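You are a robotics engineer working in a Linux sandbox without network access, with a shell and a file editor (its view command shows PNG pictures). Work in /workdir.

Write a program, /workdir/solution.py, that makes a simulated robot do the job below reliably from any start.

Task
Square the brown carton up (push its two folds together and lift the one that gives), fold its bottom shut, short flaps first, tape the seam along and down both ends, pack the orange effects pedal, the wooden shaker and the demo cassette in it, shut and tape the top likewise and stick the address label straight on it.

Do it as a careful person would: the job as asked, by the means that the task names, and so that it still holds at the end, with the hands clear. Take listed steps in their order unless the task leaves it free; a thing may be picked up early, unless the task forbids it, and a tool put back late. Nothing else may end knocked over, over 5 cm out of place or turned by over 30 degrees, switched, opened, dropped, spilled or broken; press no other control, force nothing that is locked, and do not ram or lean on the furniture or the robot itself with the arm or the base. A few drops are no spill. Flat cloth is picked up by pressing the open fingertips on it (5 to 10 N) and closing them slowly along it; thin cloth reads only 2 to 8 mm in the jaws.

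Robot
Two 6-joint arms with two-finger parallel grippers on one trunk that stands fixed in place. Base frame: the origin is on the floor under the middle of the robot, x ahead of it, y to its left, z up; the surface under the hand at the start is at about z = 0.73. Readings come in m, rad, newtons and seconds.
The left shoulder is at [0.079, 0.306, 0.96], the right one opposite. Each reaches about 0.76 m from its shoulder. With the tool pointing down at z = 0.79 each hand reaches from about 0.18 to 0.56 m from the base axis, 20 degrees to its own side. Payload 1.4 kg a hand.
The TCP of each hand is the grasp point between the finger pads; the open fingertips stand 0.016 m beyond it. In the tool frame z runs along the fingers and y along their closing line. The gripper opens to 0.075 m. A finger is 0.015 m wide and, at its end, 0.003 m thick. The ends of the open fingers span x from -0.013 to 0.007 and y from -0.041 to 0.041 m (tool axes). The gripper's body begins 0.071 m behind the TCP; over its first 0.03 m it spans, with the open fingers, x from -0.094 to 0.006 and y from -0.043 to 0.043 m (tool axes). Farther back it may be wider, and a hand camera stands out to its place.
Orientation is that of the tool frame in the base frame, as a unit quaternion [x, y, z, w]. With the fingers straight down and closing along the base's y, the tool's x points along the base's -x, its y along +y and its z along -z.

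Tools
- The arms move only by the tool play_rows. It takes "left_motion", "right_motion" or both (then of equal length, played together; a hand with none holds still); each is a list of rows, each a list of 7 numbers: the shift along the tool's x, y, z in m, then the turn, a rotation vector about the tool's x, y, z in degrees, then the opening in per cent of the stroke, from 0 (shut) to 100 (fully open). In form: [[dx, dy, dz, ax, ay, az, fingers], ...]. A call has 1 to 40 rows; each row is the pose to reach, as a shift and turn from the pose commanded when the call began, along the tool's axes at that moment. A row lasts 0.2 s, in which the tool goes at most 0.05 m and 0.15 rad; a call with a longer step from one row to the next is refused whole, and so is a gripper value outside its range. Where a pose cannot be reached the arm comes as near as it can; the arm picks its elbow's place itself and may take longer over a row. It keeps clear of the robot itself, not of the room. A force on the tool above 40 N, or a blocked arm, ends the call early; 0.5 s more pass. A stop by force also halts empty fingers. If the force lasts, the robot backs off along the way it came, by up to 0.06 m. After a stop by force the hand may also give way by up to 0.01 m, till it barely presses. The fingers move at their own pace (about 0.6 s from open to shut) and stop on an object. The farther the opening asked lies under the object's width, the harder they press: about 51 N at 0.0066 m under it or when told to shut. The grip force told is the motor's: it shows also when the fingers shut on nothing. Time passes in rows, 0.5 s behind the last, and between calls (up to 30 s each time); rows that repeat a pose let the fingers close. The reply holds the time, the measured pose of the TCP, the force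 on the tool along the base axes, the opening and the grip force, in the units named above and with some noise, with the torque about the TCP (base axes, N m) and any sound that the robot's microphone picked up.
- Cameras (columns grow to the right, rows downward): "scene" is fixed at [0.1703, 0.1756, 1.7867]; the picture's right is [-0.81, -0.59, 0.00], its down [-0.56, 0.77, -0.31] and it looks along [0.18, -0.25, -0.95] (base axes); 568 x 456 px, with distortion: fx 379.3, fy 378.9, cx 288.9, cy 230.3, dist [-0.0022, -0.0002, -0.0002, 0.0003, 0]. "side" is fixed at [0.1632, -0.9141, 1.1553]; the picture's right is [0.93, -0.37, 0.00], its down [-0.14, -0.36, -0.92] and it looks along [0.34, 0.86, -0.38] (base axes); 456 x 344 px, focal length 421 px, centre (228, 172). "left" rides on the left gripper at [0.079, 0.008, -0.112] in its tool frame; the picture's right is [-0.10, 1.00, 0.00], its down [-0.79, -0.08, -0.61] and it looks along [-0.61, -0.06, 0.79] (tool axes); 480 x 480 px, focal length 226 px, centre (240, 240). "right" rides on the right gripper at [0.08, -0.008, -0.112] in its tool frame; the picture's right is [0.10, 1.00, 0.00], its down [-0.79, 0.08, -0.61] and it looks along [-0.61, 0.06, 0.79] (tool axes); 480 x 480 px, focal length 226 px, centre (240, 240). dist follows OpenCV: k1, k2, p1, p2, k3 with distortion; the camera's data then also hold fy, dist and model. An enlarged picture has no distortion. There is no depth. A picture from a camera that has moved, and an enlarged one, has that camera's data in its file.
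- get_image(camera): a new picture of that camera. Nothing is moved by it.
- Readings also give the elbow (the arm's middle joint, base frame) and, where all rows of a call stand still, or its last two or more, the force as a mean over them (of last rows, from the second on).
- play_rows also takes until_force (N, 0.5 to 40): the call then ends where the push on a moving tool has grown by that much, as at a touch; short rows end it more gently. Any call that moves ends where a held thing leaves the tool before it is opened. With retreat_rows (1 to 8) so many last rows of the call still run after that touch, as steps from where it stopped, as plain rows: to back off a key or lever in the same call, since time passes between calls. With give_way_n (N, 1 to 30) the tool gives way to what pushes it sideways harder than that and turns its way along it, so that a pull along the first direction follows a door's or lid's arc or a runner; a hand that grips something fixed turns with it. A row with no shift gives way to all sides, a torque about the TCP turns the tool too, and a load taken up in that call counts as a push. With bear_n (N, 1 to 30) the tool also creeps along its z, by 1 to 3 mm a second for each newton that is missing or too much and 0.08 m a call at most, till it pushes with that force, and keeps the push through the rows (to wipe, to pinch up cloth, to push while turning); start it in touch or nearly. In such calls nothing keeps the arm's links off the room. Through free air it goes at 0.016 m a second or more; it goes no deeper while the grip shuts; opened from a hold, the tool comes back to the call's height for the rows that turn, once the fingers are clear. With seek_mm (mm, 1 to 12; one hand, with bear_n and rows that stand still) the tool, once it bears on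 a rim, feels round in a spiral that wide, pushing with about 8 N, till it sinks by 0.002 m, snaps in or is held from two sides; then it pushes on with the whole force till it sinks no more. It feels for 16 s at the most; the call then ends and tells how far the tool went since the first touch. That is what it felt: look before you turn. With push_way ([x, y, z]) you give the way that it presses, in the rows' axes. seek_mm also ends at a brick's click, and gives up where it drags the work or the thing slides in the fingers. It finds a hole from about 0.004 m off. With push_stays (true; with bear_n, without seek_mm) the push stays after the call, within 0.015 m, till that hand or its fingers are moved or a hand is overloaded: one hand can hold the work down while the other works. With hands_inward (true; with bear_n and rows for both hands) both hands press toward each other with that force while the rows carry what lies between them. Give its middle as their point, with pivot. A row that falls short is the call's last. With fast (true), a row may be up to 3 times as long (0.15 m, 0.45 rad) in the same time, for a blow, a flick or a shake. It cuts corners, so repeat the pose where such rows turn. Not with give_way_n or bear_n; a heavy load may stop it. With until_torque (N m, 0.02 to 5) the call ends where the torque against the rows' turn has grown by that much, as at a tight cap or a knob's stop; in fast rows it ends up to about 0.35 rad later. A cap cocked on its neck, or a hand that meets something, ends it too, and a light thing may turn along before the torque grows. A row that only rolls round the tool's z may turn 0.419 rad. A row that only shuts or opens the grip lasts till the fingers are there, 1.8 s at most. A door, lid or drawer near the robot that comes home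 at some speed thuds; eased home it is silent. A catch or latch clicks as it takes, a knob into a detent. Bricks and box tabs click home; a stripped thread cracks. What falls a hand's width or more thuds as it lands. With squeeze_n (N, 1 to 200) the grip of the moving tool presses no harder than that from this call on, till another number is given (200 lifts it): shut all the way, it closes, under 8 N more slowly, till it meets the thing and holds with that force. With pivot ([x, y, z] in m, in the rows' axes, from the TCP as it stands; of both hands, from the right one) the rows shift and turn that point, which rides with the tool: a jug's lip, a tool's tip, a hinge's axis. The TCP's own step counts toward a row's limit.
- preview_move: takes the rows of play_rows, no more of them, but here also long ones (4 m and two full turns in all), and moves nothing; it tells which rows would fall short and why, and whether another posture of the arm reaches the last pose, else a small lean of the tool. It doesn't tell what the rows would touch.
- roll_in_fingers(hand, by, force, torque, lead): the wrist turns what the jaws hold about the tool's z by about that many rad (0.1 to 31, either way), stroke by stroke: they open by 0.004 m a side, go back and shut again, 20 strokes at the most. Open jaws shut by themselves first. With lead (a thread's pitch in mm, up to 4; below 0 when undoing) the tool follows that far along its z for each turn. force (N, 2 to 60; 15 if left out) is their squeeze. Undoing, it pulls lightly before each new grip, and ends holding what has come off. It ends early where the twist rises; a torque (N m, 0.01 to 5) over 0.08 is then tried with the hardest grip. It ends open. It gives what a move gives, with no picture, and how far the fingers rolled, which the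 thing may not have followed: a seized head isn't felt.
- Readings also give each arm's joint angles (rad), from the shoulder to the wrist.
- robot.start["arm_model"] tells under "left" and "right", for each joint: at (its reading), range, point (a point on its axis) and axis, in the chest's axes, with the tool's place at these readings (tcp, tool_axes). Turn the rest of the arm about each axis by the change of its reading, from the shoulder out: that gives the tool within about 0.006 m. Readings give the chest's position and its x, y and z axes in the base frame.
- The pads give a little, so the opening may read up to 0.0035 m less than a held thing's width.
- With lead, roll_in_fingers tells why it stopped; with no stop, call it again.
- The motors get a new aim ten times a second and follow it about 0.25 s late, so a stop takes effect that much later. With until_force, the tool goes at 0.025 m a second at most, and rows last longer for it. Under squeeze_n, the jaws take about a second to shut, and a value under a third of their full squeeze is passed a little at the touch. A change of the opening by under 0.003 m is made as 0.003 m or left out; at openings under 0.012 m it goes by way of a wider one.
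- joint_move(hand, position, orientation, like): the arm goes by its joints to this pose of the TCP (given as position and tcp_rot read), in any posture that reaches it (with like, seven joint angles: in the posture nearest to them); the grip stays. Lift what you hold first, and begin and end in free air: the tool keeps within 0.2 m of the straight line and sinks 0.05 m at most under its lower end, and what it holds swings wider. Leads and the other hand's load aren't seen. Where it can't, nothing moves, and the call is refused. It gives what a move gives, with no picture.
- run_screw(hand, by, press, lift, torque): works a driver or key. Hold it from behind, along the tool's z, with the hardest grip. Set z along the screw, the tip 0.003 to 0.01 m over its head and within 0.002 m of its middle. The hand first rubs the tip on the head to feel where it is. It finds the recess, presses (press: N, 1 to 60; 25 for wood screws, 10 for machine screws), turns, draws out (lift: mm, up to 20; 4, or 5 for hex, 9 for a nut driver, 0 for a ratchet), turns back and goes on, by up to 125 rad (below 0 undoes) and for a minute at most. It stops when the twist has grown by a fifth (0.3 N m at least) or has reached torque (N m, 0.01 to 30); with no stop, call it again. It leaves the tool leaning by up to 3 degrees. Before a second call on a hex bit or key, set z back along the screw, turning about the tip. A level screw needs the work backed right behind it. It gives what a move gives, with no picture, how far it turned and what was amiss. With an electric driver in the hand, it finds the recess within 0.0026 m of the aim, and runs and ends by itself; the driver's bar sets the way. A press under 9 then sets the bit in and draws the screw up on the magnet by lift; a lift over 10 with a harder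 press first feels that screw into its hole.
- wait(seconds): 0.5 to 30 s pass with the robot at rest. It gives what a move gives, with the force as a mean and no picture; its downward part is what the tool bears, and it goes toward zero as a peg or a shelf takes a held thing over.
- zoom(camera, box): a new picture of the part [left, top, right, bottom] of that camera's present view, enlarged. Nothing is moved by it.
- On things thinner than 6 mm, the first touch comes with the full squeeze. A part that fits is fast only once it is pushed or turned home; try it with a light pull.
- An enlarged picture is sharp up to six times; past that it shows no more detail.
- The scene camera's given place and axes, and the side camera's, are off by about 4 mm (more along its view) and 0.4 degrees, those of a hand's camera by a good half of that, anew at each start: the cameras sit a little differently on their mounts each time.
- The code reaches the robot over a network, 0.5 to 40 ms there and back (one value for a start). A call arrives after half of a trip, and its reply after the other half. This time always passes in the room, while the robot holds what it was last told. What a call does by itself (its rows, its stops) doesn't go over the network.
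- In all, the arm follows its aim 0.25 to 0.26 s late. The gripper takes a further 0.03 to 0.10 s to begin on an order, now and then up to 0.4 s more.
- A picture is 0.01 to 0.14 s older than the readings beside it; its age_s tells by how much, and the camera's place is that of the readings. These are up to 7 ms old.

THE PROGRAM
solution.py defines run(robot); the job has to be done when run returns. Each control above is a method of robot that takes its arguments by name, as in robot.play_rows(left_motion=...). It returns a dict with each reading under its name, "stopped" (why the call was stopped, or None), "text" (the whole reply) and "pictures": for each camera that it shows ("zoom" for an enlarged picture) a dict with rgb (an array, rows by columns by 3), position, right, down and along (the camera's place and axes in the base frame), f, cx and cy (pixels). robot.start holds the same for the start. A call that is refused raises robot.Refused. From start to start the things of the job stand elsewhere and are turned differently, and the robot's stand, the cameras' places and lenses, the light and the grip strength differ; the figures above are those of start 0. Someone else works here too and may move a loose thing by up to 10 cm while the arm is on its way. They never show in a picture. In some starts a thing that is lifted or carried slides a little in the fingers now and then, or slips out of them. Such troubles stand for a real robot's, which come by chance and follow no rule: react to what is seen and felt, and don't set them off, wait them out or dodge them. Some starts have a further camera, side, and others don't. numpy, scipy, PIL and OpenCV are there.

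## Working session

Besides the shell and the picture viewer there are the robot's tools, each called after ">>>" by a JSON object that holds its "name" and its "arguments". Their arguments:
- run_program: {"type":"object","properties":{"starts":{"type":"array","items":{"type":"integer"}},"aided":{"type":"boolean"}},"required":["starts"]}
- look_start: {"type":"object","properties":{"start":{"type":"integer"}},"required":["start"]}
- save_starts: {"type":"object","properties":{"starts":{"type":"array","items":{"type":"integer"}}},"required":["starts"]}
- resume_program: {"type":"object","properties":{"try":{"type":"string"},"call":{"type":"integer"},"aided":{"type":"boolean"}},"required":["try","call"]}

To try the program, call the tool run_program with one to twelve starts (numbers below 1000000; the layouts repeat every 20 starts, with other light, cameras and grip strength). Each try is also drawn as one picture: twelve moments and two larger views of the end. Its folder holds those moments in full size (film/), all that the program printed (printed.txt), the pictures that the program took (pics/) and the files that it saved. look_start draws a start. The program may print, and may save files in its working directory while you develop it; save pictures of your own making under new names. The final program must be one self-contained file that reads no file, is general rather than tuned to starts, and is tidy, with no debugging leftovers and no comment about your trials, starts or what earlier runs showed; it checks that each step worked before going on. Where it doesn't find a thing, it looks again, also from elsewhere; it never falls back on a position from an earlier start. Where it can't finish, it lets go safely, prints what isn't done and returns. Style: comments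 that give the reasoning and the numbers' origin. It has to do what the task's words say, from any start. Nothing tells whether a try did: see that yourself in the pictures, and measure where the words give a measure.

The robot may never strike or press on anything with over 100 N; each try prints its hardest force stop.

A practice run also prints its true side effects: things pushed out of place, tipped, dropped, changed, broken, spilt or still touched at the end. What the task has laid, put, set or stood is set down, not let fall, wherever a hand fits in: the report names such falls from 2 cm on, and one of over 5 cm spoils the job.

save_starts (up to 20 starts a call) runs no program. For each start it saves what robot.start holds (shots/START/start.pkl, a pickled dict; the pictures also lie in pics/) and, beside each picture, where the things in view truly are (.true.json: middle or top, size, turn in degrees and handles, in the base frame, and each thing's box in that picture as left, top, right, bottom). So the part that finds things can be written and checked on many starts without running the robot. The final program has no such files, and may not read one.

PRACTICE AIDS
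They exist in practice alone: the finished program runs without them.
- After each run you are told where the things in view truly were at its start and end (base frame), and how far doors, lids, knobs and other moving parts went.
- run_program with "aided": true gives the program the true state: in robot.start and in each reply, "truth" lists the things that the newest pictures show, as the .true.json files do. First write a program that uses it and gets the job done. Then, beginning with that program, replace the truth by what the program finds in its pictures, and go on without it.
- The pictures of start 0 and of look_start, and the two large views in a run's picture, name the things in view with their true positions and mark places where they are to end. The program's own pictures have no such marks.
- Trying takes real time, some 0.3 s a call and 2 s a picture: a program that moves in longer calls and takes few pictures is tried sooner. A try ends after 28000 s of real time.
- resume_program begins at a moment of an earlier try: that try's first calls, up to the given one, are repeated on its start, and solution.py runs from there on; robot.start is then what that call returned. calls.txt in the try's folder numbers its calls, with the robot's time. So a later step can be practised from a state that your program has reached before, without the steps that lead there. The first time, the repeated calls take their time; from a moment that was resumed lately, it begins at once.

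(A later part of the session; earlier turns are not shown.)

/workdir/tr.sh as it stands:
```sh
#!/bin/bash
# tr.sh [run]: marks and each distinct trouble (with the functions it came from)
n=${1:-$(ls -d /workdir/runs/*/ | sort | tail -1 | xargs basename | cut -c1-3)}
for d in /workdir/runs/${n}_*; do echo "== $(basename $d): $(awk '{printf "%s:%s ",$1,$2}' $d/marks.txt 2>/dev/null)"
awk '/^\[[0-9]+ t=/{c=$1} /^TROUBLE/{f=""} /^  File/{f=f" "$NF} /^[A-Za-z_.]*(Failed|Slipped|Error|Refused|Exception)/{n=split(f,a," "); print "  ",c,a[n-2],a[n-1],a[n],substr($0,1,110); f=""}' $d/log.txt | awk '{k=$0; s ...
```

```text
truly, at the start (base frame, m): brown carton middle [0.398, -0.132, 0.732], turned -78.0 degrees; orange effects pedal middle [0.405, 0.043, 0.749], turned -101.0 degrees; brown carton inside top [0.355, -0.141, 0.808], turned -78.0 degrees; wooden shaker middle [0.478, 0.159, 0.748], turned 162.0 degrees; demo cassette middle [0.706, -0.099, 0.765], turned -105.0 degrees; address label middle [0.63, 0.071, 0.805], turned -78.0 degrees; brown carton back bottom flap middle [0.342, -0.296, 0.741], turned to 0.0 degrees (shut 90.0, open 0.0); brown carton front bottom flap middle [0.311, -0.15, 0.732], turned to 0.0 degrees (shut 90.0, open 0.0); brown carton right bottom flap middle [0.352, -0.325, 0.734], turned to -0.0 degrees (shut 90.0, open 0.0); brown carton back wall middle [0.429, -0.278, 0.741], turned to 178.0 degrees (shut 90.0, open 0.0); brown carton left bottom flap middle [0.309, -0.119, 0.738], turned to 0.0 degrees (shut 90.0, open 0.0); brown carton right wall middle [0.435, -0.308, 0.734], turned to 2.0 degrees (shut 90.0, open 0.0); brown carton left wall middle [0.392, -0.102, 0.738], turned to 2.0 degrees (shut 90.0, open 0.0); woofer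 middle [0.415, 0.415, 0.759], turned -90.0 degrees; brown carton back top flap middle [0.516, -0.26, 0.741], turned to 0.0 degrees (shut 90.0, open 0.0); brass thumb nut middle [0.395, 0.513, 0.737], turned -90.0 degrees
truly, at the end (base frame, m): brown carton middle [0.506, -0.137, 0.782], turned -57.0 degrees; orange effects pedal middle [0.451, -0.226, 0.757], turned -55.0 degrees; brown carton inside top [0.442, -0.179, 0.738], turned -57.0 degrees; wooden shaker middle [0.421, -0.169, 0.754], turned 124.0 degrees; demo cassette middle [0.444, -0.189, 0.768], turned 33.0 degrees; address label middle [0.417, -0.197, 0.835], turned -147.0 degrees; woofer ring middle [0.415, 0.295, 0.735], turned -90.0 degrees; woofer middle [0.415, 0.415, 0.759], turned -90.0 degrees; brown carton back top flap middle [0.41, -0.201, 0.833], turned to 90.1 degrees (shut 90.0, open 0.0); brown carton back wall middle [0.379, -0.222, 0.782], turned to 90.7 degrees (shut 90.0, open 0.0); grey baffle middle [0.59, 0.288, 0.741], turned 0.0 degrees; brown carton right top flap middle [0.48, -0.237, 0.829], turned to 89.9 degrees (shut 90.0, open 0.0); plywood frame middle [0.59, 0.435, 0.742], turned 0.0 degrees; brown carton left top flap middle [0.405, -0.122, 0.826], turned to 95.2 degrees (shut 90.0, open 0.0); brown carton front top flap middle [0.474, -0.158, 0.833], turned to 90.2 degrees (shut 90.0, open 0.0); brown carton right wall middle [0.501, -0.269, 0.782], turned to 89.3 degrees (shut 90.0, open 0.0)
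truly, parts that move: brown carton back bottom flap turns from 90 (shut) to 0 (open) degrees: 0 at the start, -4.2 to 90.3 on the way, 90 at the end; brown carton front bottom flap turns from 90 (shut) to 0 (open) degrees: 0 at the start, -0.6 to 90.3 on the way, 90 at the end; brown carton right bottom flap turns from 90 (shut) to 0 (open) degrees: -0 at the start, -0 to 136.2 on the way, 89.7 at the end; brown carton back wall turns from 90 (shut) to 0 (open) degrees: 178 at the start, 45 to 178 on the way, 90.7 at the end; brown carton left bottom flap turns from 90 (shut) to 0 (open) degrees: 0 at the start, 0 to 171.7 on the way, 89.7 at the end; brown carton right wall turns from 90 (shut) to 0 (open) degrees: 2 at the start, 2 to 135 on the way, 89.3 at the end; brown carton left wall turns from 90 (shut) to 0 (open) degrees: 2 at the start, 2 to 135 on the way, 89.3 at the end; brown carton back top flap turns from 90 (shut) to 0 (open) degrees: 0 at the start, -2.9 to 90.4 on the way, 90.1 at the end

start 75: the program ran to its end; ended at 1359 s after 770 calls; force stops 0; side effects: none; picture: runs/114_start75/film.png
truly, at the start (base frame, m): brown carton middle [0.398, -0.054, 0.732], turned -85.0 degrees; orange effects pedal middle [0.462, 0.12, 0.749], turned -93.0 degrees; brown carton inside top [0.354, -0.058, 0.808], turned -85.0 degrees; wooden shaker middle [0.32, 0.118, 0.748], turned -128.0 degrees; demo cassette middle [0.649, -0.13, 0.765], turned -113.0 degrees; address label middle [0.577, 0.193, 0.805], turned -112.0 degrees; brown carton front bottom flap middle [0.31, -0.062, 0.732], turned to 0.0 degrees (shut 90.0, open 0.0); brown carton left bottom flap middle [0.311, -0.032, 0.738], turned to 0.0 degrees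 (shut 90.0, open 0.0); brown carton back bottom flap middle [0.323, -0.212, 0.741], turned to 0.0 degrees (shut 90.0, open 0.0); brown carton left wall middle [0.395, -0.024, 0.738], turned to 2.0 degrees (shut 90.0, open 0.0); brown carton back wall middle [0.411, -0.204, 0.741], turned to 178.0 degrees (shut 90.0, open 0.0); brown carton right bottom flap middle [0.33, -0.241, 0.734], turned to -0.0 degrees (shut 90.0, open 0.0); brown carton right wall middle [0.414, -0.234, 0.734], turned to 2.0 degrees (shut 90.0, open 0.0); brown carton left top flap middle [0.48, -0.017, 0.738], turned to 0.0 degrees (shut 90.0, open 0.0); brown carton front top flap middle [0.487, -0.046, 0.732], turned to 0.0 degrees (shut 90.0, open 0.0); brown carton back top flap middle [0.5, -0.196, 0.741], turned to 0.0 degrees (shut 90.0, open 0.0)
truly, at the end (base frame, m): brown carton middle [0.488, -0.167, 0.782], turned -56.0 degrees; orange effects pedal middle [0.439, -0.256, 0.757], turned -52.0 degrees; brown carton inside top [0.424, -0.21, 0.738], turned -56.0 degrees; wooden shaker middle [0.409, -0.199, 0.754], turned 126.0 degrees; demo cassette middle [0.42, -0.228, 0.768], turned 35.0 degrees; address label middle [0.398, -0.22, 0.835], turned -145.0 degrees; woofer ring middle [0.365, 0.345, 0.735], turned -90.0 degrees; woofer middle [0.365, 0.465, 0.759], turned -90.0 degrees; grey baffle middle [0.54, 0.338, 0.741], turned 0.0 degrees; brown carton back top flap middle [0.395, -0.236, 0.833], turned to 90.0 degrees (shut 90.0, open 0.0); brown carton back wall middle [0.363, -0.257, 0.782], turned to 91.8 degrees (shut 90.0, open 0.0); brown carton right top flap middle [0.463, -0.27, 0.829], turned to 89.9 degrees (shut 90.0, open 0.0); label feeder middle [0.601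, 0.184, 0.767], turned -112.0 degrees; red tape gun middle [0.442, -0.465, 0.759], turned 12.0 degrees; plywood frame middle [0.54, 0.485, 0.742], turned 0.0 degrees; brown carton right wall middle [0.485, -0.301, 0.782], turned to 88.2 degrees (shut 90.0, open 0.0)
truly, parts that move: brown carton front bottom flap turns from 90 (shut) to 0 (open) degrees: 0 at the start, -1.5 to 90.4 on the way, 90 at the end; brown carton left bottom flap turns from 90 (shut) to 0 (open) degrees: 0 at the start, 0 to 167.5 on the way, 89.7 at the end; brown carton back bottom flap turns from 90 (shut) to 0 (open) degrees: 0 at the start, -4 to 90.3 on the way, 90 at the end; brown carton left wall turns from 90 (shut) to 0 (open) degrees: 2 at the start, 2 to 135 on the way, 88.2 at the end; brown carton back wall turns from 90 (shut) to 0 (open) degrees: 178 at the start, 45 to 178 on the way, 91.8 at the end; brown carton right bottom flap turns from 90 (shut) to 0 (open) degrees: -0 at the start, -0 to 136.9 on the way, 89.7 at the end; brown carton right wall turns from 90 (shut) to 0 (open) degrees: 2 at the start, 2 to 135 on the way, 88.2 at the end; brown carton left top flap turns from 90 (shut) to 0 (open) degrees: 0 at the start, 0 to 168.5 on the way, 96.2 at the end

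start 77: the program ran to its end; ended at 1205 s after 673 calls; force stops 0; side effects: none; picture: runs/114_start77/film.png
truly, at the start (base frame, m): brown carton middle [0.375, -0.135, 0.732], turned -90.0 degrees; orange effects pedal middle [0.347, 0.056, 0.749], turned -94.0 degrees; brown carton inside top [0.33, -0.135, 0.808], turned -90.0 degrees; wooden shaker middle [0.286, 0.142, 0.748], turned 99.0 degrees; demo cassette middle [0.565, -0.21, 0.765], turned -88.0 degrees; address label middle [0.5, 0.105, 0.805], turned -90.0 degrees; brown carton left bottom flap middle [0.29, -0.105, 0.738], turned to 0.0 degrees (shut 90.0, open 0.0); brown carton front bottom flap middle [0.286, -0.135, 0.732], turned to 0.0 degrees (shut 90.0, open 0.0); label feeder middle [0.526, 0.105, 0.767], turned -90.0 degrees; woofer ring middle [0.315, 0.295, 0.735], turned -90.0 degrees; brown carton left wall middle [0.375, -0.105, 0.738], turned to 2.0 degrees (shut 90.0, open 0.0); brown carton back bottom flap middle [0.286, -0.285, 0.741], turned to 0.0 degrees (shut 90.0, open 0.0); brown carton back wall middle [0.375, -0.285, 0.741], turned to 178.0 degrees (shut 90.0, open 0.0); brown carton left top flap middle [0.46, -0.105, 0.738], turned to 0.0 degrees (shut 90.0, open 0.0); brown carton front top flap middle [0.464, -0.135, 0.732], turned to 0.0 degrees (shut 90.0, open 0.0); grey baffle middle [0.49, 0.288, 0.741], turned 0.0 degrees
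truly, at the end (base frame, m): brown carton middle [0.497, -0.172, 0.782], turned -61.0 degrees; orange effects pedal middle [0.44, -0.257, 0.757], turned -61.0 degrees; brown carton inside top [0.43, -0.209, 0.738], turned -61.0 degrees; wooden shaker middle [0.407, -0.198, 0.754], turned -61.0 degrees; demo cassette middle [0.424, -0.222, 0.768], turned -150.0 degrees; address label middle [0.403, -0.219, 0.835], turned -151.0 degrees; woofer ring middle [0.315, 0.295, 0.735], turned -90.0 degrees; grey baffle middle [0.49, 0.288, 0.741], turned 0.0 degrees; plywood frame middle [0.49, 0.435, 0.742], turned 0.0 degrees; label feeder middle [0.526, 0.105, 0.767], turned -90.0 degrees; red tape gun middle [0.423, -0.52, 0.759], turned 10.0 degrees; brown carton back wall middle [0.363, -0.246, 0.782], turned to 90.3 degrees (shut 90.0, open 0.0); brown carton back top flap middle [0.396, -0.228, 0.833], turned to 90.0 degrees (shut 90.0, open 0.0); speaker back panel middle [0.47, 0.615, 0.788], turned -90.0 degrees
truly, parts that move: brown carton left bottom flap turns from 90 (shut) to 0 (open) degrees: 0 at the start, -0.1 to 166.6 on the way, 89.7 at the end; brown carton front bottom flap turns from 90 (shut) to 0 (open) degrees: 0 at the start, 0 to 90.3 on the way, 90 at the end; brown carton left wall turns from 90 (shut) to 0 (open) degrees: 2 at the start, 2 to 135 on the way, 89.7 at the end; brown carton back bottom flap turns from 90 (shut) to 0 (open) degrees: 0 at the start, -4.4 to 90.3 on the way, 90 at the end; brown carton back wall turns from 90 (shut) to 0 (open) degrees: 178 at the start, 45 to 178 on the way, 90.3 at the end; brown carton left top flap turns from 90 (shut) to 0 (open) degrees: 0 at the start, -0.1 to 165.6 on the way, 90.3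 at the end; brown carton front top flap turns from 90 (shut) to 0 (open) degrees: 0 at the start, -1.4 to 90.3 on the way, 90.2 at the end; brown carton back top flap turns from 90 (shut) to 0 (open) degrees: 0 at the start, -3.5 to 90.3 on the way, 90 at the end

start 78: the program ran to its end; ended at 1139 s after 642 calls; force stops 0; side effects: none; picture: runs/114_start78/film.png
truly, at the start (base frame, m): brown carton middle [0.451, -0.067, 0.732], turned -86.0 degrees; orange effects pedal middle [0.393, 0.119, 0.749], turned -84.0 degrees; brown carton inside top [0.407, -0.07, 0.808], turned -86.0 degrees; wooden shaker middle [0.456, 0.195, 0.748], turned 97.0 degrees; demo cassette middle [0.617, 0.0, 0.765], turned -92.0 degrees; address label middle [0.57, 0.192, 0.805], turned -88.0 degrees; woofer middle [0.365, 0.515, 0.759], turned -90.0 degrees; woofer ring middle [0.365, 0.395, 0.735], turned -90.0 degrees; brass thumb nut middle [0.345, 0.613, 0.737], turned -90.0 degrees; brass thumb nut middle [0.4, 0.613, 0.737], turned -90.0 degrees; brown carton left bottom flap middle [0.365, -0.043, 0.738], turned to 0.0 degrees (shut 90.0, open 0.0); brown carton front bottom flap middle [0.363, -0.073, 0.732], turned to 0.0 degrees (shut 90.0, open 0.0); brown carton back bottom flap middle [0.373, -0.223, 0.741], turned to 0.0 degrees (shut 90.0, open 0.0); brown carton right bottom flap middle [0.379, -0.252, 0.734], turned to -0.0 degrees (shut 90.0, open 0.0); brown carton left wall middle [0.449, -0.037, 0.738], turned to 2.0 degrees (shut 90.0, open 0.0); plywood frame middle [0.54, 0.535, 0.742], turned 0.0 degrees
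truly, at the end (base frame, m): brown carton middle [0.481, -0.1, 0.782], turned -49.0 degrees; orange effects pedal middle [0.439, -0.195, 0.757], turned -49.0 degrees; brown carton inside top [0.423, -0.15, 0.738], turned -49.0 degrees; wooden shaker middle [0.398, -0.138, 0.755], turned 130.0 degrees; demo cassette middle [0.665, 0.015, 0.738], turned -96.0 degrees; address label middle [0.57, 0.192, 0.805], turned -88.0 degrees; brown carton back top flap middle [0.365, -0.201, 0.871], turned to -1.0 degrees (shut 90.0, open 0.0); brown carton left top flap middle [0.356, -0.072, 0.867], turned to 6.0 degrees (shut 90.0, open 0.0); brown carton front top flap middle [0.48, -0.1, 0.871], turned to 1.2 degrees (shut 90.0, open 0.0); brown carton right top flap middle [0.492, -0.231, 0.867], turned to 1.4 degrees (shut 90.0, open 0.0); brown carton back wall middle [0.365, -0.201, 0.782], turned to 90.8 degrees (shut 90.0, open 0.0); brown carton left wall middle [0.354, -0.069, 0.782], turned to 89.2 degrees (shut 90.0, open 0.0); brown carton right wall middle [0.493, -0.232, 0.782], turned to 89.2 degrees (shut 90.0, open 0.0); brown carton left bottom flap middle [0.379, -0.098, 0.736], turned to 89.8 degrees (shut 90.0, open 0.0); brown carton back bottom flap middle [0.394, -0.176, 0.732], turned to 90.1 degrees (shut 90.0, open 0.0); brown carton front bottom flap middle [0.452, -0.125, 0.732], turned to 90.1 degrees (shut 90.0, open 0.0)
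truly, parts that move: brown carton left bottom flap turns from 90 (shut) to 0 (open) degrees: 0 at the start, 0 to 169.6 on the way, 89.8 at the end; brown carton front bottom flap turns from 90 (shut) to 0 (open) degrees: 0 at the start, -0.5 to 90.4 on the way, 90.1 at the end; brown carton back bottom flap turns from 90 (shut) to 0 (open) degrees: 0 at the start, -5.2 to 90.3 on the way, 90.1 at the end; brown carton right bottom flap turns from 90 (shut) to 0 (open) degrees: -0 at the start, -0 to 137.1 on the way, 89.8 at the end; brown carton left wall turns from 90 (shut) to 0 (open) degrees: 2 at the start, 2 to 135 on the way, 89.2 at the end; brown carton back wall turns from 90 (shut) to 0 (open) degrees: 178 at the start, 45 to 178 on the way, 90.8 at the end; brown carton right wall turns from 90 (shut) to 0 (open) degrees: 2 at the start, 2 to 135 on the way, 89.2 at the end; brown carton left top flap turns from 90 (shut) to 0 (open) degrees: 0 at the start, 0 to 15.5 on the way, 6 at the end

start 79: the program ran to its end; ended at 614 s after 329 calls; force stops 0; side effects: none; picture: runs/114_start79/film.png
truly, at the start (base frame, m): brown carton middle [0.399, -0.097, 0.732], turned -94.0 degrees; orange effects pedal middle [0.338, 0.073, 0.749], turned -87.0 degrees; brown carton inside top [0.354, -0.094, 0.808], turned -94.0 degrees; wooden shaker middle [0.393, 0.157, 0.748], turned 61.0 degrees; demo cassette middle [0.596, -0.097, 0.765], turned -84.0 degrees; address label middle [0.523, 0.14, 0.805], turned -98.0 degrees; brown carton left bottom flap middle [0.316, -0.06, 0.738], turned to 0.0 degrees (shut 90.0, open 0.0); brown carton front bottom flap middle [0.31, -0.09, 0.732], turned to 0.0 degrees (shut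 90.0, open 0.0); brown carton back bottom flap middle [0.299, -0.24, 0.741], turned to 0.0 degrees (shut 90.0, open 0.0); brown carton left wall middle [0.401, -0.067, 0.738], turned to 2.0 degrees (shut 90.0, open 0.0); brown carton back wall middle [0.387, -0.246, 0.741], turned to 178.0 degrees (shut 90.0, open 0.0); brown carton right bottom flap middle [0.3, -0.27, 0.734], turned to -0.0 degrees (shut 90.0, open 0.0); brown carton right wall middle [0.385, -0.277, 0.734], turned to 2.0 degrees (shut 90.0, open 0.0); brown carton left top flap middle [0.486, -0.073, 0.738], turned to 0.0 degrees (shut 90.0, open 0.0); brown carton front top flap middle [0.487, -0.104, 0.732], turned to 0.0 degrees (shut 90.0, open 0.0); brown carton back top flap middle [0.476, -0.253, 0.741], turned to 0.0 degrees (shut 90.0, open 0.0)
truly, at the end (base frame, m): brown carton middle [0.366, -0.235, 0.856], turned -59.0 degrees; orange effects pedal middle [0.28, 0.15, 0.749], turned -165.0 degrees; brown carton inside top [0.432, -0.196, 0.901], turned -59.0 degrees; wooden shaker middle [0.393, 0.157, 0.748], turned 61.0 degrees; demo cassette middle [0.596, -0.097, 0.765], turned -84.0 degrees; address label middle [0.523, 0.14, 0.805], turned -98.0 degrees; brown carton front bottom flap middle [0.391, -0.22, 0.931], turned to 50.4 degrees (shut 90.0, open 0.0); brown carton right bottom flap middle [0.467, -0.255, 0.905], turned to 86.9 degrees (shut 90.0, open 0.0); brown carton back bottom flap middle [0.473, -0.171, 0.933], turned to 47.9 degrees (shut 90.0, open 0.0); brown carton left bottom flap middle [0.396, -0.137, 0.898], turned to 97.6 degrees (shut 90.0, open 0.0); brown carton right wall middle [0.487, -0.287, 0.856], turned to 89.7 degrees (shut 90.0, open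 0.0); brown carton back wall middle [0.498, -0.156, 0.856], turned to 90.3 degrees (shut 90.0, open 0.0); brown carton left wall middle [0.377, -0.104, 0.856], turned to 89.7 degrees (shut 90.0, open 0.0); brown carton front top flap middle [0.367, -0.235, 0.768], turned to 1.3 degrees (shut 90.0, open 0.0); brown carton right top flap middle [0.487, -0.287, 0.772], turned to -0.0 degrees (shut 90.0, open 0.0); woofer ring middle [0.315, 0.345, 0.735], turned -90.0 degrees
truly, parts that move: brown carton left bottom flap turns from 90 (shut) to 0 (open) degrees: 0 at the start, 0 to 172 on the way, 97.6 at the end; brown carton front bottom flap turns from 90 (shut) to 0 (open) degrees: 0 at the start, -0.3 to 90.6 on the way, 50.4 at the end; brown carton back bottom flap turns from 90 (shut) to 0 (open) degrees: 0 at the start, -7.3 to 90.3 on the way, 47.9 at the end; brown carton left wall turns from 90 (shut) to 0 (open) degrees: 2 at the start, 2 to 135 on the way, 89.7 at the end; brown carton back wall turns from 90 (shut) to 0 (open) degrees: 178 at the start, 45 to 178 on the way, 90.3 at the end; brown carton right bottom flap turns from 90 (shut) to 0 (open) degrees: -0 at the start, -0 to 136.3 on the way, 86.9 at the end; brown carton right wall turns from 90 (shut) to 0 (open) degrees: 2 at the start, 2 to 135 on the way, 89.7 at the end; brown carton left top flap turns from 90 (shut) to 0 (open) degrees: 0 at the start, 0 to 0 on the way, -0 at the end

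start 96: the program ran to its end; ended at 1570 s after 832 calls; force stops 0; side effects: none; picture: runs/114_start96/film.png
truly, at the start (base frame, m): brown carton middle [0.292, -0.272, 0.732], turned -58.0 degrees; orange effects pedal middle [0.363, 0.024, 0.749], turned 142.0 degrees; brown carton inside top [0.254, -0.296, 0.808], turned -58.0 degrees; wooden shaker middle [0.2, 0.025, 0.748], turned 0.0 degrees; demo cassette middle [0.511, -0.192, 0.765], turned -98.0 degrees; address label middle [0.468, -0.037, 0.805], turned -97.0 degrees; woofer middle [0.265, 0.315, 0.759], turned -90.0 degrees; brass thumb nut middle [0.3, 0.413, 0.737], turned -90.0 degrees; brass thumb nut middle [0.245, 0.413, 0.737], turned -90.0 degrees; plywood frame middle [0.44, 0.335, 0.742], turned 0.0 degrees; woofer ring middle [0.265, 0.195, 0.735], turned -90.0 degrees; brown carton left wall middle [0.276, -0.247, 0.738], turned to 2.0 degrees (shut 90.0, open 0.0); brown carton left bottom flap middle [0.204, -0.291, 0.738], turned to 0.0 degrees (shut 90.0, open 0.0); brown carton front bottom flap middle [0.216, -0.319, 0.732], turned to 0.0 degrees (shut 90.0, open 0.0); brown carton back wall middle [0.371, -0.4, 0.741], turned to 178.0 degrees (shut 90.0, open 0.0); brown carton back bottom flap middle [0.295, -0.447, 0.741], turned to 0.0 degrees (shut 90.0, open 0.0)
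truly, at the end (base frame, m): brown carton middle [0.455, -0.233, 0.782], turned -64.0 degrees; orange effects pedal middle [0.392, -0.314, 0.757], turned 120.0 degrees; brown carton inside top [0.386, -0.267, 0.738], turned -64.0 degrees; demo cassette middle [0.385, -0.279, 0.768], turned 27.0 degrees; address label middle [0.362, -0.274, 0.835], turned -153.0 degrees; plywood frame middle [0.44, 0.335, 0.742], turned 0.0 degrees; woofer middle [0.265, 0.315, 0.759], turned -90.0 degrees; grey baffle middle [0.44, 0.188, 0.741], turned 0.0 degrees; woofer ring middle [0.265, 0.195, 0.735], turned -90.0 degrees; speaker back panel middle [0.42, 0.515, 0.788], turned -90.0 degrees; brown carton back wall middle [0.317, -0.302, 0.782], turned to 90.5 degrees (shut 90.0, open 0.0); brown carton back top flap middle [0.352, -0.285, 0.833], turned to 90.1 degrees (shut 90.0, open 0.0); brown carton right top flap middle [0.416, -0.329, 0.829], turned to 89.9 degrees (shut 90.0, open 0.0); oak parts strip middle [0.275, 0.585, 0.736], turned -90.0 degrees; red tape gun middle [0.368, -0.578, 0.759], turned 11.0 degrees; brown carton left top flap middle [0.356, -0.206, 0.826], turned to 94.9 degrees (shut 90.0, open 0.0)
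truly, parts that move: brown carton left wall turns from 90 (shut) to 0 (open) degrees: 2 at the start, 2 to 135 on the way, 89.5 at the end; brown carton left bottom flap turns from 90 (shut) to 0 (open) degrees: 0 at the start, 0 to 169.1 on the way, 89.7 at the end; brown carton front bottom flap turns from 90 (shut) to 0 (open) degrees: 0 at the start, 0 to 90.5 on the way, 90 at the end; brown carton back wall turns from 90 (shut) to 0 (open) degrees: 178 at the start, 45 to 178 on the way, 90.5 at the end; brown carton back bottom flap turns from 90 (shut) to 0 (open) degrees: 0 at the start, -3 to 90.3 on the way, 90 at the end; brown carton left top flap turns from 90 (shut) to 0 (open) degrees: 0 at the start, 0 to 167.3 on the way, 94.9 at the end; brown carton right bottom flap turns from 90 (shut) to 0 (open) degrees: -0 at the start, -0 to 134.1 on the way, 89.7 at the end; brown carton front top flap turns from 90 (shut) to 0 (open) degrees: 0 at the start, -4.6 to 90.3 on the way, 90.2 at the end
```

```bash
cd /workdir; ./tr.sh 114 6; for s in 56 40 83 78 79; do echo "--- $s"; tail -5 runs/114_start$s/printed.txt | cut -c1-200; done
```

```text
== 114_start40: survey:65 square:173 stand:184 close1:293 seal1:401 turn:417 pedal:436 shaker:472 cassette:496 close2:581 
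   [677 take confirm find a_base.Failed: the tape gun is not to be seen
== 114_start56: survey:84 square:176 stand:188 close1:287 seal1:380 turn:406 pedal:425 
== 114_start66: survey:65 square:123 stand:137 close1:249 seal1:327 turn:358 pedal:378 shaker:400 cassette:424 close2:508 seal2:583 label:633 tidy:639 
== 114_start72: survey:66 square:168 stand:180 close1:289 seal1:378 turn:402 pedal:421 shaker:460 cassette:502 close2:590 seal2:666 label:716 tidy:739 
== 114_start75: survey:65 square:139 stand:150 close1:264 seal1:358 turn:386 pedal:408 shaker:430 cassette:519 close2:607 seal2:700 label:748 tidy:770 
   [464 <lambda> pack stow a_base.Failed: the cassette does not go down into the carton
== 114_start77: survey:66 square:125 stand:138 close1:234 seal1:325 turn:341 pedal:361 shaker:399 cassette:440 close2:526 seal2:602 label:650 tidy:673 
== 114_start78: survey:66 square:122 stand:133 close1:245 seal1:337 turn:362 pedal:383 shaker:420 
   [448 fetch lay_ready shift a_base.Failed: the cassette could not be moved
== 114_start79: survey:71 square:127 stand:170 close1:282 
== 114_start83: survey:65 square:301 stand:313 close1:419 
== 114_start85: survey:65 square:104 stand:115 close1:229 seal1:318 turn:344 pedal:395 shaker:432 cassette:470 close2:567 seal2:642 label:689 tidy:712 
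== 114_start90: survey:65 square:105 stand:117 close1:216 seal1:307 turn:323 pedal:344 shaker:390 cassette:440 close2:527 seal2:601 label:650 tidy:671 
== 114_start96: survey:67 square:156 stand:198 close1:285 seal1:449 turn:488 pedal:513 shaker:570 cassette:594 close2:682 seal2:759 label:809 tidy:832 
--- 56
--- 40
--- 83
--- 78
--- 79
```

```bash
cd /workdir; cat src/m_tape.py; cat src/q_job.py
```

```text
from l_fold import *

ROLLER, ROLLER_RADIUS = vec(0.1415, -0.05, 0.029), 0.012  # the roller's middle, in the gun's frame
END = LONG + CARD / 2 + ROLLER_RADIUS  # from the carton's middle to that of a roller on an end wall
LEG = 0.062  # how far down the ends the roller goes; the tape stops about 15 mm short of that
STICK = 6.0  # N on the roller: the tape sticks where it is rolled on with about 4, and the joints' friction takes up to 2
ANCHOR = 13.0  # N on the carton's top keep it from sliding under that, at a friction of 0.3 both above and below


def strip(top):
    """The roller's place along the seam and over the top, and the gun's pitch, at the turning points of a strip.

    The tape wraps the roller on one side only, so the gun has to pitch forward as it goes round the carton. On a high
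    carton it pitches further, which keeps its handle under the left arm. At 39 degrees its blade meets the last wall.
    """
    return ((-END - 0.02, -0.055, -10), (-END, 0.012, -10), (0.04, 0.012, 25),
            (END, 0.012, np.interp(top, (0.105, 0.179), (62, 78))), (END, -LEG, 50), (END, -LEG, 33), (END + 0.03, -LEG, 45))


def gun_at(frame, top, along, up, pitch):
    """The gun's frame with its roller over the seam, which it follows from right to left."""
    return frame * Pose((-along, 0, top + up), aim(vec(0, -1, 0), vec(sin(pitch), 0, -cos(pitch)))) * Pose(-ROLLER)


def leaning(azimuth, lean, roll):
    """Tool axes that lean from straight down toward an azimuth; at roll 0 the camera is underneath."""
    return aim(heading(azimuth) * sin(lean)[..., None] - UP * cos(lean)[..., None], -UP) @ turn(UP, roll)


def holding(frame, top, lean, yaw=0.0):
    """The open left hand with one fingertip on each long flap."""
    return frame * tipped(xyz(-0.03, 0, top), leaning(yaw + 0 * lean, lean, 0))


def least_gap(some, others):
    """The gap between two sets of balls, for each of a stack of them."""
    if len(some) > 40:
        return in_parts(least_gap, some, others, size=40)
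    a, b = some[..., :3], others[..., :3]
    square = dot(a, a)[..., None] + dot(b, b)[..., None, :] - 2 * a @ b.swapaxes(-1, -2)
    return (np.sqrt(np.abs(square)) - some[..., 3, None] - others[..., None, :, 3]).min((-1, -2))


def tape_contrast(picture, middles, across):
    """How much redder and how much lighter a strip is at these points than beside it; 1 is the least that tape shows.

    Tape goes 0.7 of the step from card's colour to its roll's (0.2 in deep shade), or shines where it mirrors a lamp.
    Bare card differs by under 0.05 in both. Places that the robot hides are left out.
    """
    pixels = picture.view.pixel((middles[:, None] + np.outer((-0.012, 0.012, -0.042, 0.042), across)).reshape(-1, 3))
    tint, light = log_colour(picture.view.rgb)
    step = vec(*TINTS["tape"]) - TINTS["card"]
    images = (tint @ step / (step @ step) / 0.12, light / 0.12)
    contrast = np.column_stack([sample(image, pixels).reshape(-1, 4) @ vec(1, 1, -1, -1) / 2 for image in images])
    log("tape", np.round(contrast.T, 1).tolist())  #D
    return contrast[sample(picture.hidden * 1.0, pixels).reshape(-1, 4).max(1) == 0]


class Taper(Folder):
    """Tapes the seam with the tape gun."""

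    tape_look = None  # the contrast of the taped seam in the scene camera

    def strip_room(self, frames, top):
        """The right hand's stations for a strip, and the balls that the gun goes through."""
        guns = [gun_at(frames, top, *point) for point in strip(top)]
        balls = np.vstack([block.balls(0.025) for block in self.things["tape gun"].blocks])
        return ([("right", gun * gun_grasp(), 0.024, []) for gun in guns], np.concatenate([placed(balls, gun) for gun in guns], -2))

    def last_turn(self, frames, top):
        """The gun's frames on its way round the left end, and the right hand's commands for them."""
        guns = [gun_at(frames, top, *point) for point in strip(top)[3:6]]
        return guns, [self.arm["right"].pushing(gun * gun_grasp(), (GUN_WEIGHT * UP, gun(GUN_MIDDLE)), (force, gun(ROLLER)))
                      for gun, force in zip(guns, (-STICK * UP, STICK * frames.R[..., 0], STICK * frames.R[..., 0]))]

    def anchors(self, frames, top, styles):
        """For each style and frame: the left hand pressing on the far flap, past the gun at the left end; and its ease."""
        left, (guns, commands) = self.arm["left"], self.last_turn(frames, top)
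        balls = np.vstack([block.balls(0.02) for block in self.things["tape gun"].blocks])
        swept = np.concatenate([placed(balls, gun) for gun in guns], -2)
        passing = np.concatenate([self.guard("right", command) for command in commands], -2)
        lid = span((-LONG, LONG), (-SHORT, SHORT), (0, top))
        poses, eases = [], []
        for along, *angles in zip(*styles):
            tool = tipped(vec(-along, 0.046, top), leaning(*angles))
            pose = frames * tool
            room = np.minimum(least_gap(arm_balls(left, left.solve(pose)[0], hand_balls(0.0))[:, 16:], swept),
                              least_gap(self.guard("left", self.pressing("left", pose, -ANCHOR * UP)), passing) - 0.005)
            poses.append(pose)
            # Pressed down near its corner, the carton would swing round that.
            eases.append(np.minimum(self.ease("left", pose, self.fixed(), (), 0.0), room / 0.03) - 800 * max(along - 0.06, 0) ** 2
                         - (clearance(placed(hand_balls(0.0)[8:], tool), [lid]) < 0.001))
        return Pose.stack(poses), np.array(eases)

    def anchor(self, top):
        """Pin the carton down with the left hand and pull against the roller's push, where the robot lets the gun go by."""
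        frame = self.carton.frame
        styles = grid((0.03, 0.045, 0.06, 0.075, 0.09), np.arange(-60, -14, 15), (55, 65), np.arange(-90, 1, 30))
        poses, eases = self.anchors(Pose.stack([frame]), top, styles)
        for k in np.argsort(-eases[:, 0])[[0, 1, 2, 4, 7, 11, 16, 22]]:
            pose = poses[k, 0]
            command = self.pressing("left", pose, -ANCHOR * UP - 2.5 * frame.R[:, 0])
            log("anchor", np.round(eases[k], 2), np.array(styles)[:, k])  #D
            self.travel("left", pose.moved(0.025 * UP), self.obstacles())
            if self.allowed({"left": [command] * 4, "right": [self.cmd["right"]] + self.last_turn(frame, top)[1]}):
                return self.move({"left": [pose, command]}, speed=0.08, hold=1)
        self.park("left", self.obstacles())

    def seal(self):
        """Tape the seam, and once more if there are bare places."""
        strips = 0
        while not (self.carton.flaps.min() == 90 and self.taped()):
            strips += 1
            if strips > 4:
                raise Failed("the tape does not cover the seam")
            try:
                self.tape()
            except Slipped:
                self.lift_off("left")
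                self.lost("right")
            self.track()

    def seam_contrast(self):
        seam = self.carton.frame(xyz(np.linspace(-0.097, 0.097, 17), 0, self.carton.top()))
        across = self.carton.frame.R[:, 1]
        sides = np.vstack([seam + 0.045 * across, seam - 0.045 * across])
        self.clear_view(sides, self.obstacles())
        return tape_contrast(self.look("scene", sides), seam, across)

    def taped(self):
        """Whether there is tape on the whole seam, and 40 mm down both ends."""
        frame, seam = self.carton.frame, self.seam_contrast()
        if seam[:, 1].min() < -8 and np.median(seam[:, 0]) < 0.7:  # the dark inside shows: the flaps have sprung up again
            self.carton.reshape(flaps=sprung(vec(*FOLDS)))
            return False
        self.tape_look, shown = np.median(seam, 0), list(seam)
        for hand, side in SIDE.items():
            leg = frame(xyz(side * (LONG + CARD / 2), 0, self.carton.top() - vec(0.034, 0.04, 0.046)))
            self.face(hand, leg.mean(0), side * frame.R[:, 0])
            # An end may lie in deep shade, where a third of the contrast has to do; the mean takes the grain out.
            contrast = tape_contrast(self.look(hand), leg, frame.R[:, 1])
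            shown += [3 * contrast.mean(0)] if len(contrast) else []
            self.park(hand, self.obstacles(), np.vstack(self.carton.shape()))
        return all(np.abs(contrast).max() > 1 for contrast in shown)

    def tape(self):
        carton = self.carton
        top = carton.top()
        stations, swept = self.strip_room(Pose.stack([carton.frame]), top)
        self.arrange(stations, 0.0, swept)
        self.park("left", self.obstacles())
        self.fetch(self.things["tape gun"], uses(self.things["tape gun"]))
        tool = self.held["right"][1]
        self.travel("right", self.bearing_load("right", gun_at(carton.frame, top, -END - 0.04, 0, -10) * tool), self.obstacles(), 0.15)
        self.check_hold("right")
        self.hold_shut(top)
        self.first_end(top)
        # The tape keeps the flaps shut from here on, and the roller's own pressure keeps the carton in its place.
        carton.reshape(flaps=np.full(4, 90.0), colours=("card", "tape"))
        self.lift_off("left", -0.5 * carton.frame.R[:, 0])
        self.move({"left": [0.0]})
        self.park("left", self.obstacles() + [Cloud("gun", swept[0])])
        self.second_end(top)
        self.lift_off("left")
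        self.park("left", self.obstacles(), np.vstack(carton.shape()))
        self.put_back("right")

    def hold_shut(self, top):
        """Press both long flaps down with the left hand, which also keeps the carton from sliding under the roller.

        Each flap takes 6.5 N near its edge. The less the hand leans, the harder it can press.
        """
        carton = self.carton
        lean, yaw = grid(np.arange(20, 66, 5), np.arange(-30, 31, 10))
        poses = holding(carton.frame, top, lean, yaw)
        ease = self.rate([("left", poses.moved(rise * UP), 0.06, [carton.body()]) for rise in (0, 0.08)], self.obstacles(carton)[1:])
        pose = poses[int((np.minimum(5 * ease, 1) - np.abs(yaw) / 100 - lean / 30).argmax())]
        log("holder", round(ease.max(), 2), np.round(pose.R[:, 2] @ carton.frame.R, 2))  #D
        push = 0.25 * carton.frame.R[:, 0] - UP
        self.reach("left", pose.moved(0.08 * UP), 0.06)
        self.move({"left": [pose.moved(0.045 * UP), self.pressing("left", pose.moved(0.02 * UP), 8 * push), 0.04]}, speed=0.06, hold=2)
        log("flaps hold it up", np.round(1000 * (self.tip("left")[2] - BENCH - top)), np.round(carton.flaps))  #D
        # Two folded flaps hold the hand up by 11 to 17 mm; one that it has missed is still too upright.
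        if carton.flaps.min() < 90 and self.tip("left")[2] - BENCH - top < 0.007:
            self.lift_off("left")
            self.doubt(3)
            raise Failed("a flap stands open")
        lag = LAG
        for _ in range(5):
            # A hand that the flaps still hold up lags by that much more; one that is taken for blocked stops pressing.
            high = max(self.tip("left")[2] - BENCH - top, 0)
            if self.move({"left": self.pressing("left", pose.moved(high * UP), 16 * push, lag)}, speed=0.04, hold=2):
                lag -= 0.008
            elif high < 0.005:
                break
        if not -0.015 < self.tip("left")[2] - BENCH - top < 0.012:
            self.lift_off("left")
            raise Failed("the flaps can't be held shut")
        peek(self, f"held {carton.frame.inv()(self.tip('left'))} {self.force('left')}")  #D

    def roller(self, top):
        """Where the roller is: along the seam, and over the top."""
        x, _, z = self.carton.frame.inv()((self.pose("right") * self.held["right"][1].inv())(ROLLER))
        return -x, z - top

    def roll(self, top, along, up, pitch, forward=0.0, down=0.0, hold=1):
        """Bring the roller to a place and have it push there with these forces; returns where it has got to."""
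        frame, tool = self.carton.frame, self.held["right"][1]
        gun = gun_at(frame, top, along, up, pitch)
        command = self.bearing_load("right", gun * tool, (-forward * frame.R[:, 0] - down * UP, gun(ROLLER)))
        self.move({"right": command}, speed=0.04, spin=15, hold=hold)
        self.check_hold("right")
        log(now(self), "roll", np.round([along * 1000, up * 1000, pitch, forward, down]), np.round(1000 * frame.inv()((self.pose("right") * tool.inv())(ROLLER)) * (-1, 1, 1) - (0, 0, 1000 * top)), np.round((self.force("right") + 4.3 * UP) @ frame.R))  #D
        return self.roller(top)

    def first_end(self, top):
        """Roll the tape up the right end and onto the top."""
        self.roll(top, *strip(top)[0])
        # Where the roller meets the wall tells where the carton is, as the gun lies in the hand.
        wall = -END
        self.carton.frame *= Pose((wall - self.roll(top, wall + 0.002, -LEG, -10, 2.5, hold=2)[0], 0, 0))
        slid = 0.0
        for up, force in ((-LEG, STICK + 1.5), (0, STICK + 0.5)):  # the tape's end has to take hold
            # The wall and the arm give 3 mm; more than that is the carton sliding on, unless the roller is over the edge.
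            along, up = self.roll(top, wall, up, -10, force)
            more = max(along - wall - 0.007, 0) * (up < 0.003)
            self.carton.frame, slid = self.carton.frame * Pose((-more, 0, 0)), slid + more
        peek(self, "leg", self.carton.frame(LONG, 0, top - 0.03), 0.09)  #D
        # Under pressure the roller would snap over the edge and run on loose, so it is set down anew just behind it.
        self.roll(top, wall, 0.004, -10, 0, hold=0)
        for along in wall + vec(0.02, 0.025, 0.03):
            self.roll(top, along - 0.008, 0.024, -10, hold=0)
            self.roll(top, along, 0.018, -10, hold=0)
            level = self.roll(top, along, ROLLER_RADIUS, -10, 0.1, STICK + 1)[1]
            if level > 0.003:
                break
        else:
            level = ROLLER_RADIUS  # with the tape stuck on, the only way out is to go on and cut it
        self.roll(top, max(-0.04 - slid, along), level, -8, 0.6, STICK + 1, hold=2)
        peek(self, "first end", self.carton.frame(LONG, 0, top - 0.03), 0.09)  #D

    def second_end(self, top):
        """Roll on along the seam and down the left end, and cut the tape."""
        level, steep, u = self.roller(top)[1], strip(top)[3][2], self.carton.frame.R[:, 0]
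        for along, pitch in ((0.02, 15), (0.05, 35), (0.07, 55), (0.085, steep)):
            along, level = self.roll(top, along, level, pitch, 0.6, STICK + 1, hold=2)
        peek(self, "top")  #D
        self.anchor(top)
        peek(self, f"anchor {self.carton.frame.inv()(self.tip('left'))} {self.force('left')}")  #D
        for along in np.arange(along + 0.006, END + 0.015, 0.006):
            wall, up = self.roll(top, along, level, steep, 0.6, STICK if along < LONG else 4)
            if up < level - 0.008:
                break
        # Pressed to the wall less than a centimetre under the edge, the roller would climb back over that.
        level, first = level - ROLLER_RADIUS, 0.013
        wall, up = self.roll(top, max(wall, END - 0.006), level - first, steep, -1.5)
        for down, pitch in ((first + max(up - level + first, 0), steep), (0.038, (steep + 50) / 2), (LEG, 50)):
            self.roll(top, wall, level - down, pitch, -STICK, 0.6)
        peek(self, f"second end {self.carton.frame.inv()(self.tip('left'))} {self.force('left')}")  #D
        wall, up = self.roller(top)
        for pitch in (42, 33):
            self.roll(top, wall, up, pitch, -3, hold=2)
        self.roll(top, wall + 0.035, up, 45)
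        peek(self, "cut")  #D
from p_label import *


class Worker(Labeller):
    """The whole job."""

    def steps(self):
        """Each step goes on from whatever it finds, so it can be tried again."""
        return [("find the things", self.survey),
                ("square the carton up", lambda: (self.reserve((FIRST_TOP, SECOND_TOP)), self.square())),
                ("stand it up", lambda: self.stand((FIRST_TOP, SECOND_TOP))),
                ("fold its bottom shut", self.shut),
                ("tape the bottom", self.secure),
                ("turn it over", self.turn_over),
                *[(f"pack the {name}", lambda name=name: self.pack(self.things[name])) for name in STOWAGE],
                ("fold its top shut", self.shut),
                ("tape the top", self.secure),
                ("stick the label on", self.label),
                ("put the tape gun back", self.tidy)]

    def shut(self):
        if self.carton.sealed and not self.carton.folded:
            self.bring_to_work((SECOND_TOP,))
        self.close()
        self.bring_to_work((self.carton.top(),))

    def secure(self):
        """Tape an end; a long flap that stands too upright to be held down is first folded anew."""
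        long_flaps = self.carton.flaps[2:]
        if long_flaps.min() < 35:
            self.doubt(2 + long_flaps.argmin())
            self.shut()
        self.seal()

    def tidy(self):
        """Lay the tape gun where it was found, or as near to that as the carton lets it."""
        gun = self.things["tape gun"]
        self.find(gun)
        far, angle = gun.frame.gap(gun.home)
        if far > 0.025 or angle > 15 * DEG:
            shifts = flat_pose(*grid((-0.02, 0, 0.02), (-0.02, 0, 0.02), (-15, 0, 15)))
            frames = gun.home * Pose(shifts.p - BENCH * UP, shifts.R)
            frames = frames[self.has_room(gun, frames)]
            self.shift(gun, frames, -10 * np.linalg.norm(frames.p - gun.home.p, axis=1) - np.abs(bearing((gun.home.inv() * frames).R[..., 0])) / 50)
        for hand in HANDS:
            self.park(hand, self.obstacles(), np.vstack(self.carton.shape()))

    def withdraw(self):
        """Set down what the hands hold, and take them clear."""
        for hand in HANDS:
            if hand not in self.held:
                now = self.pose(hand)
                self.move({hand: [now] + [self.width(hand) + 0.01] * 3 + [now * Pose(-0.04 * UP)]}, speed=0.06, squeeze_n=200)
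                self.load[hand] = np.zeros((0, 4))
                self.park(hand, self.obstacles(), WORK_AREA)
        for hand in list(self.held):
            if self.width(hand) < 0.01:
                self.lost(hand)
            else:
                self.put_back(hand)

    def attempt(self, step):
        """Try a step up to four times; returns what went wrong the last time, or None."""
        carton, failure, self.least_ease = self.carton, None, 0.0
        for _ in range(4):
            try:
                if failure:
                    self.withdraw()
                    if carton.frame is not None:
                        self.track("flat", "lying", "standing")
                if isinstance(failure, Cramped):
                    self.least_ease -= 0.1
                    if carton.stance == "standing":
                        self.drag(*self.work_places((carton.top(),)))
                        self.bring_to_work((carton.top(),))
                    elif carton.stance == "flat":
                        self.lay_out()
                    elif not carton.sealed:
                        self.spread(0)  # which also lays the tube where its mouth can be reached
                step()
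                return None
            except Exception as trouble:  # whatever it is, the hands must not be left in the work
                log("TROUBLE", traceback.format_exc()[-700:])  #D
                failure = trouble
        return failure


def run(robot):
    worker = Worker(robot)
    steps = worker.steps()
    for k, (_, step) in enumerate(steps):
        failure = worker.attempt(step)
        if failure:
            worker.attempt(worker.withdraw)
            print(f"Stopped, because {failure}. Not done: " + "; ".join(name for name, _ in steps[k:]) + ".")
            return
    print("The carton is packed, taped and labelled.")
```

```bash
cd /workdir; sed -i 's/(Failed|Slipped|Error|Refused|Exception)/(Failed|Slipped|Cramped|Error|Refused|Exception)/' tr.sh; ./tr.sh 114 6 | grep -v "^== .*tidy" | cut -c1-200; echo; grep -v "^\[" runs/114_start79/log.txt | tail -60 | cut -c1-180
```

```text
== 114_start40: survey:65 square:173 stand:184 close1:293 seal1:401 turn:417 pedal:436 shaker:472 cassette:496 close2:581 
   [649 seal tape arrange a_base.Cramped: there is no room for the hands
   [677 take confirm find a_base.Failed: the tape gun is not to be seen
== 114_start56: survey:84 square:176 stand:188 close1:287 seal1:380 turn:406 pedal:425 
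   [413 fetch lay_ready shift a_base.Cramped: the shaker can't be moved
   [499 <lambda> pack uncover a_base.Cramped: the shaker is out of both hands' reach
   [464 <lambda> pack stow a_base.Failed: the cassette does not go down into the carton
== 114_start78: survey:66 square:122 stand:133 close1:245 seal1:337 turn:362 pedal:383 shaker:420 
   [448 fetch lay_ready shift a_base.Failed: the cassette could not be moved
== 114_start79: survey:71 square:127 stand:170 close1:282 
   [126 stand stand_up arrange a_base.Cramped: there is no room for the hands
   [190 fold plan_fold arrange a_base.Cramped: there is no room for the hands
   [281 fetch lay_ready shift a_base.Cramped: the tape gun can't be moved
== 114_start83: survey:65 square:301 stand:313 close1:419 
   [213 square spread arrange a_base.Cramped: there is no room for the hands
   [461 seal tape arrange a_base.Cramped: there is no room for the hands
   [474 fetch lay_ready shift a_base.Cramped: the tape gun can't be moved
   [155 stand stand_up arrange a_base.Cramped: there is no room for the hands

  File "/workdir/src/j_handle.py", line 337, in fetch
    self.lay_ready(thing, choices)
    ~~~~~~~~~~~~~~^^^^^^^^^^^^^^^^
  File "/workdir/src/j_handle.py", line 353, in lay_ready
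    self.shift(thing, frames[ease > 0.3], (ease + self.nearness(thing, frames))[ease > 0.3])
    ~~~~~~~~~~^^^^^^^^^^^^^^^^^^^^^^^^^^^^^^^^^^^^^^^^^^^^^^^^^^^^^^^^^^^^^^^^^^^^^^^^^^^^^^
  File "/workdir/src/j_handle.py", line 317, in shift
    raise Cramped(f"the {thing.name} can't be moved")
a_base.Cramped: the tape gun can't be moved

places [  0.44  -0.2  -58.  ] [1.12 0.11]
arrange 31 1.0 1.6 [1.0, 1.0, 1.0, 1.0]
drag [  0.4372  -0.2016 -58.6646] [  0.44  -0.2  -58.  ] 31
places [  0.438  -0.202 -57.599] [1.2 1.2]
places [  0.44  -0.2  -58.  ] [1.12 0.11]
arrange 0 0.59 1.27 [1.0, 1.0, 1.0, 0.59, 1.0, 1.0, 1.0]
TROUBLE dir/src/m_tape.py", line 152, in tape
    self.fetch(self.things["tape gun"], uses(self.things["tape gun"]))
    ~~~~~~~~~~^^^^^^^^^^^^^^^^^^^^^^^^^^^^^^^^^^^^^^^^^^^^^^^^^^^^^^^^
  File "/workdir/src/j_handle.py", line 337, in fetch
    self.lay_ready(thing, choices)
    ~~~~~~~~~~~~~~^^^^^^^^^^^^^^^^
  File "/workdir/src/j_handle.py", line 353, in lay_ready
    self.shift(thing, frames[ease > 0.3], (ease + self.nearness(thing, frames))[ease > 0.3])
    ~~~~~~~~~~^^^^^^^^^^^^^^^^^^^^^^^^^^^^^^^^^^^^^^^^^^^^^^^^^^^^^^^^^^^^^^^^^^^^^^^^^^^^^^
  File "/workdir/src/j_handle.py", line 317, in shift
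    raise Cramped(f"the {thing.name} can't be moved")
a_base.Cramped: the tape gun can't be moved

places [  0.44  -0.2  -58.  ] [1.12 0.11]
arrange 31 1.0 1.6 [1.0, 1.0, 1.0, 1.0]
drag [  0.437   -0.2017 -58.1767] [  0.44  -0.2  -58.  ] 31
places [  0.435  -0.203 -58.901] [1.04 1.04]
places [  0.44  -0.2  -58.  ] [1.12 0.11]
arrange 0 0.62 1.29 [1.0, 1.0, 1.0, 0.62, 1.0, 1.0, 1.0]
TROUBLE dir/src/m_tape.py", line 152, in tape
    self.fetch(self.things["tape gun"], uses(self.things["tape gun"]))
    ~~~~~~~~~~^^^^^^^^^^^^^^^^^^^^^^^^^^^^^^^^^^^^^^^^^^^^^^^^^^^^^^^^
  File "/workdir/src/j_handle.py", line 337, in fetch
    self.lay_ready(thing, choices)
    ~~~~~~~~~~~~~~^^^^^^^^^^^^^^^^
  File "/workdir/src/j_handle.py", line 353, in lay_ready
    self.shift(thing, frames[ease > 0.3], (ease + self.nearness(thing, frames))[ease > 0.3])
    ~~~~~~~~~~^^^^^^^^^^^^^^^^^^^^^^^^^^^^^^^^^^^^^^^^^^^^^^^^^^^^^^^^^^^^^^^^^^^^^^^^^^^^^^
  File "/workdir/src/j_handle.py", line 317, in shift
    raise Cramped(f"the {thing.name} can't be moved")
a_base.Cramped: the tape gun can't be moved

 gun"]))
    ~~~~~~~~~~^^^^^^^^^^^^^^^^^^^^^^^^^^^^^^^^^^^^^^^^^^^^^^^^^^^^^^^^
  File "/workdir/src/j_handle.py", line 337, in fetch
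    self.lay_ready(thing, choices)
    ~~~~~~~~~~~~~~^^^^^^^^^^^^^^^^
  File "/workdir/src/j_handle.py", line 353, in lay_ready
    self.shift(thing, frames[ease > 0.3], (ease + self.nearness(thing, frames))[ease > 0.3])
    ~~~~~~~~~~^^^^^^^^^^^^^^^^^^^^^^^^^^^^^^^^^^^^^^^^^^^^^^^^^^^^^^^^^^^^^^^^^^^^^^^^^^^^^^
  File "/workdir/src/j_handle.py", line 317, in shift
    raise Cramped(f"the {thing.name} can't be moved")
a_base.Cramped: the tape gun can't be moved
```

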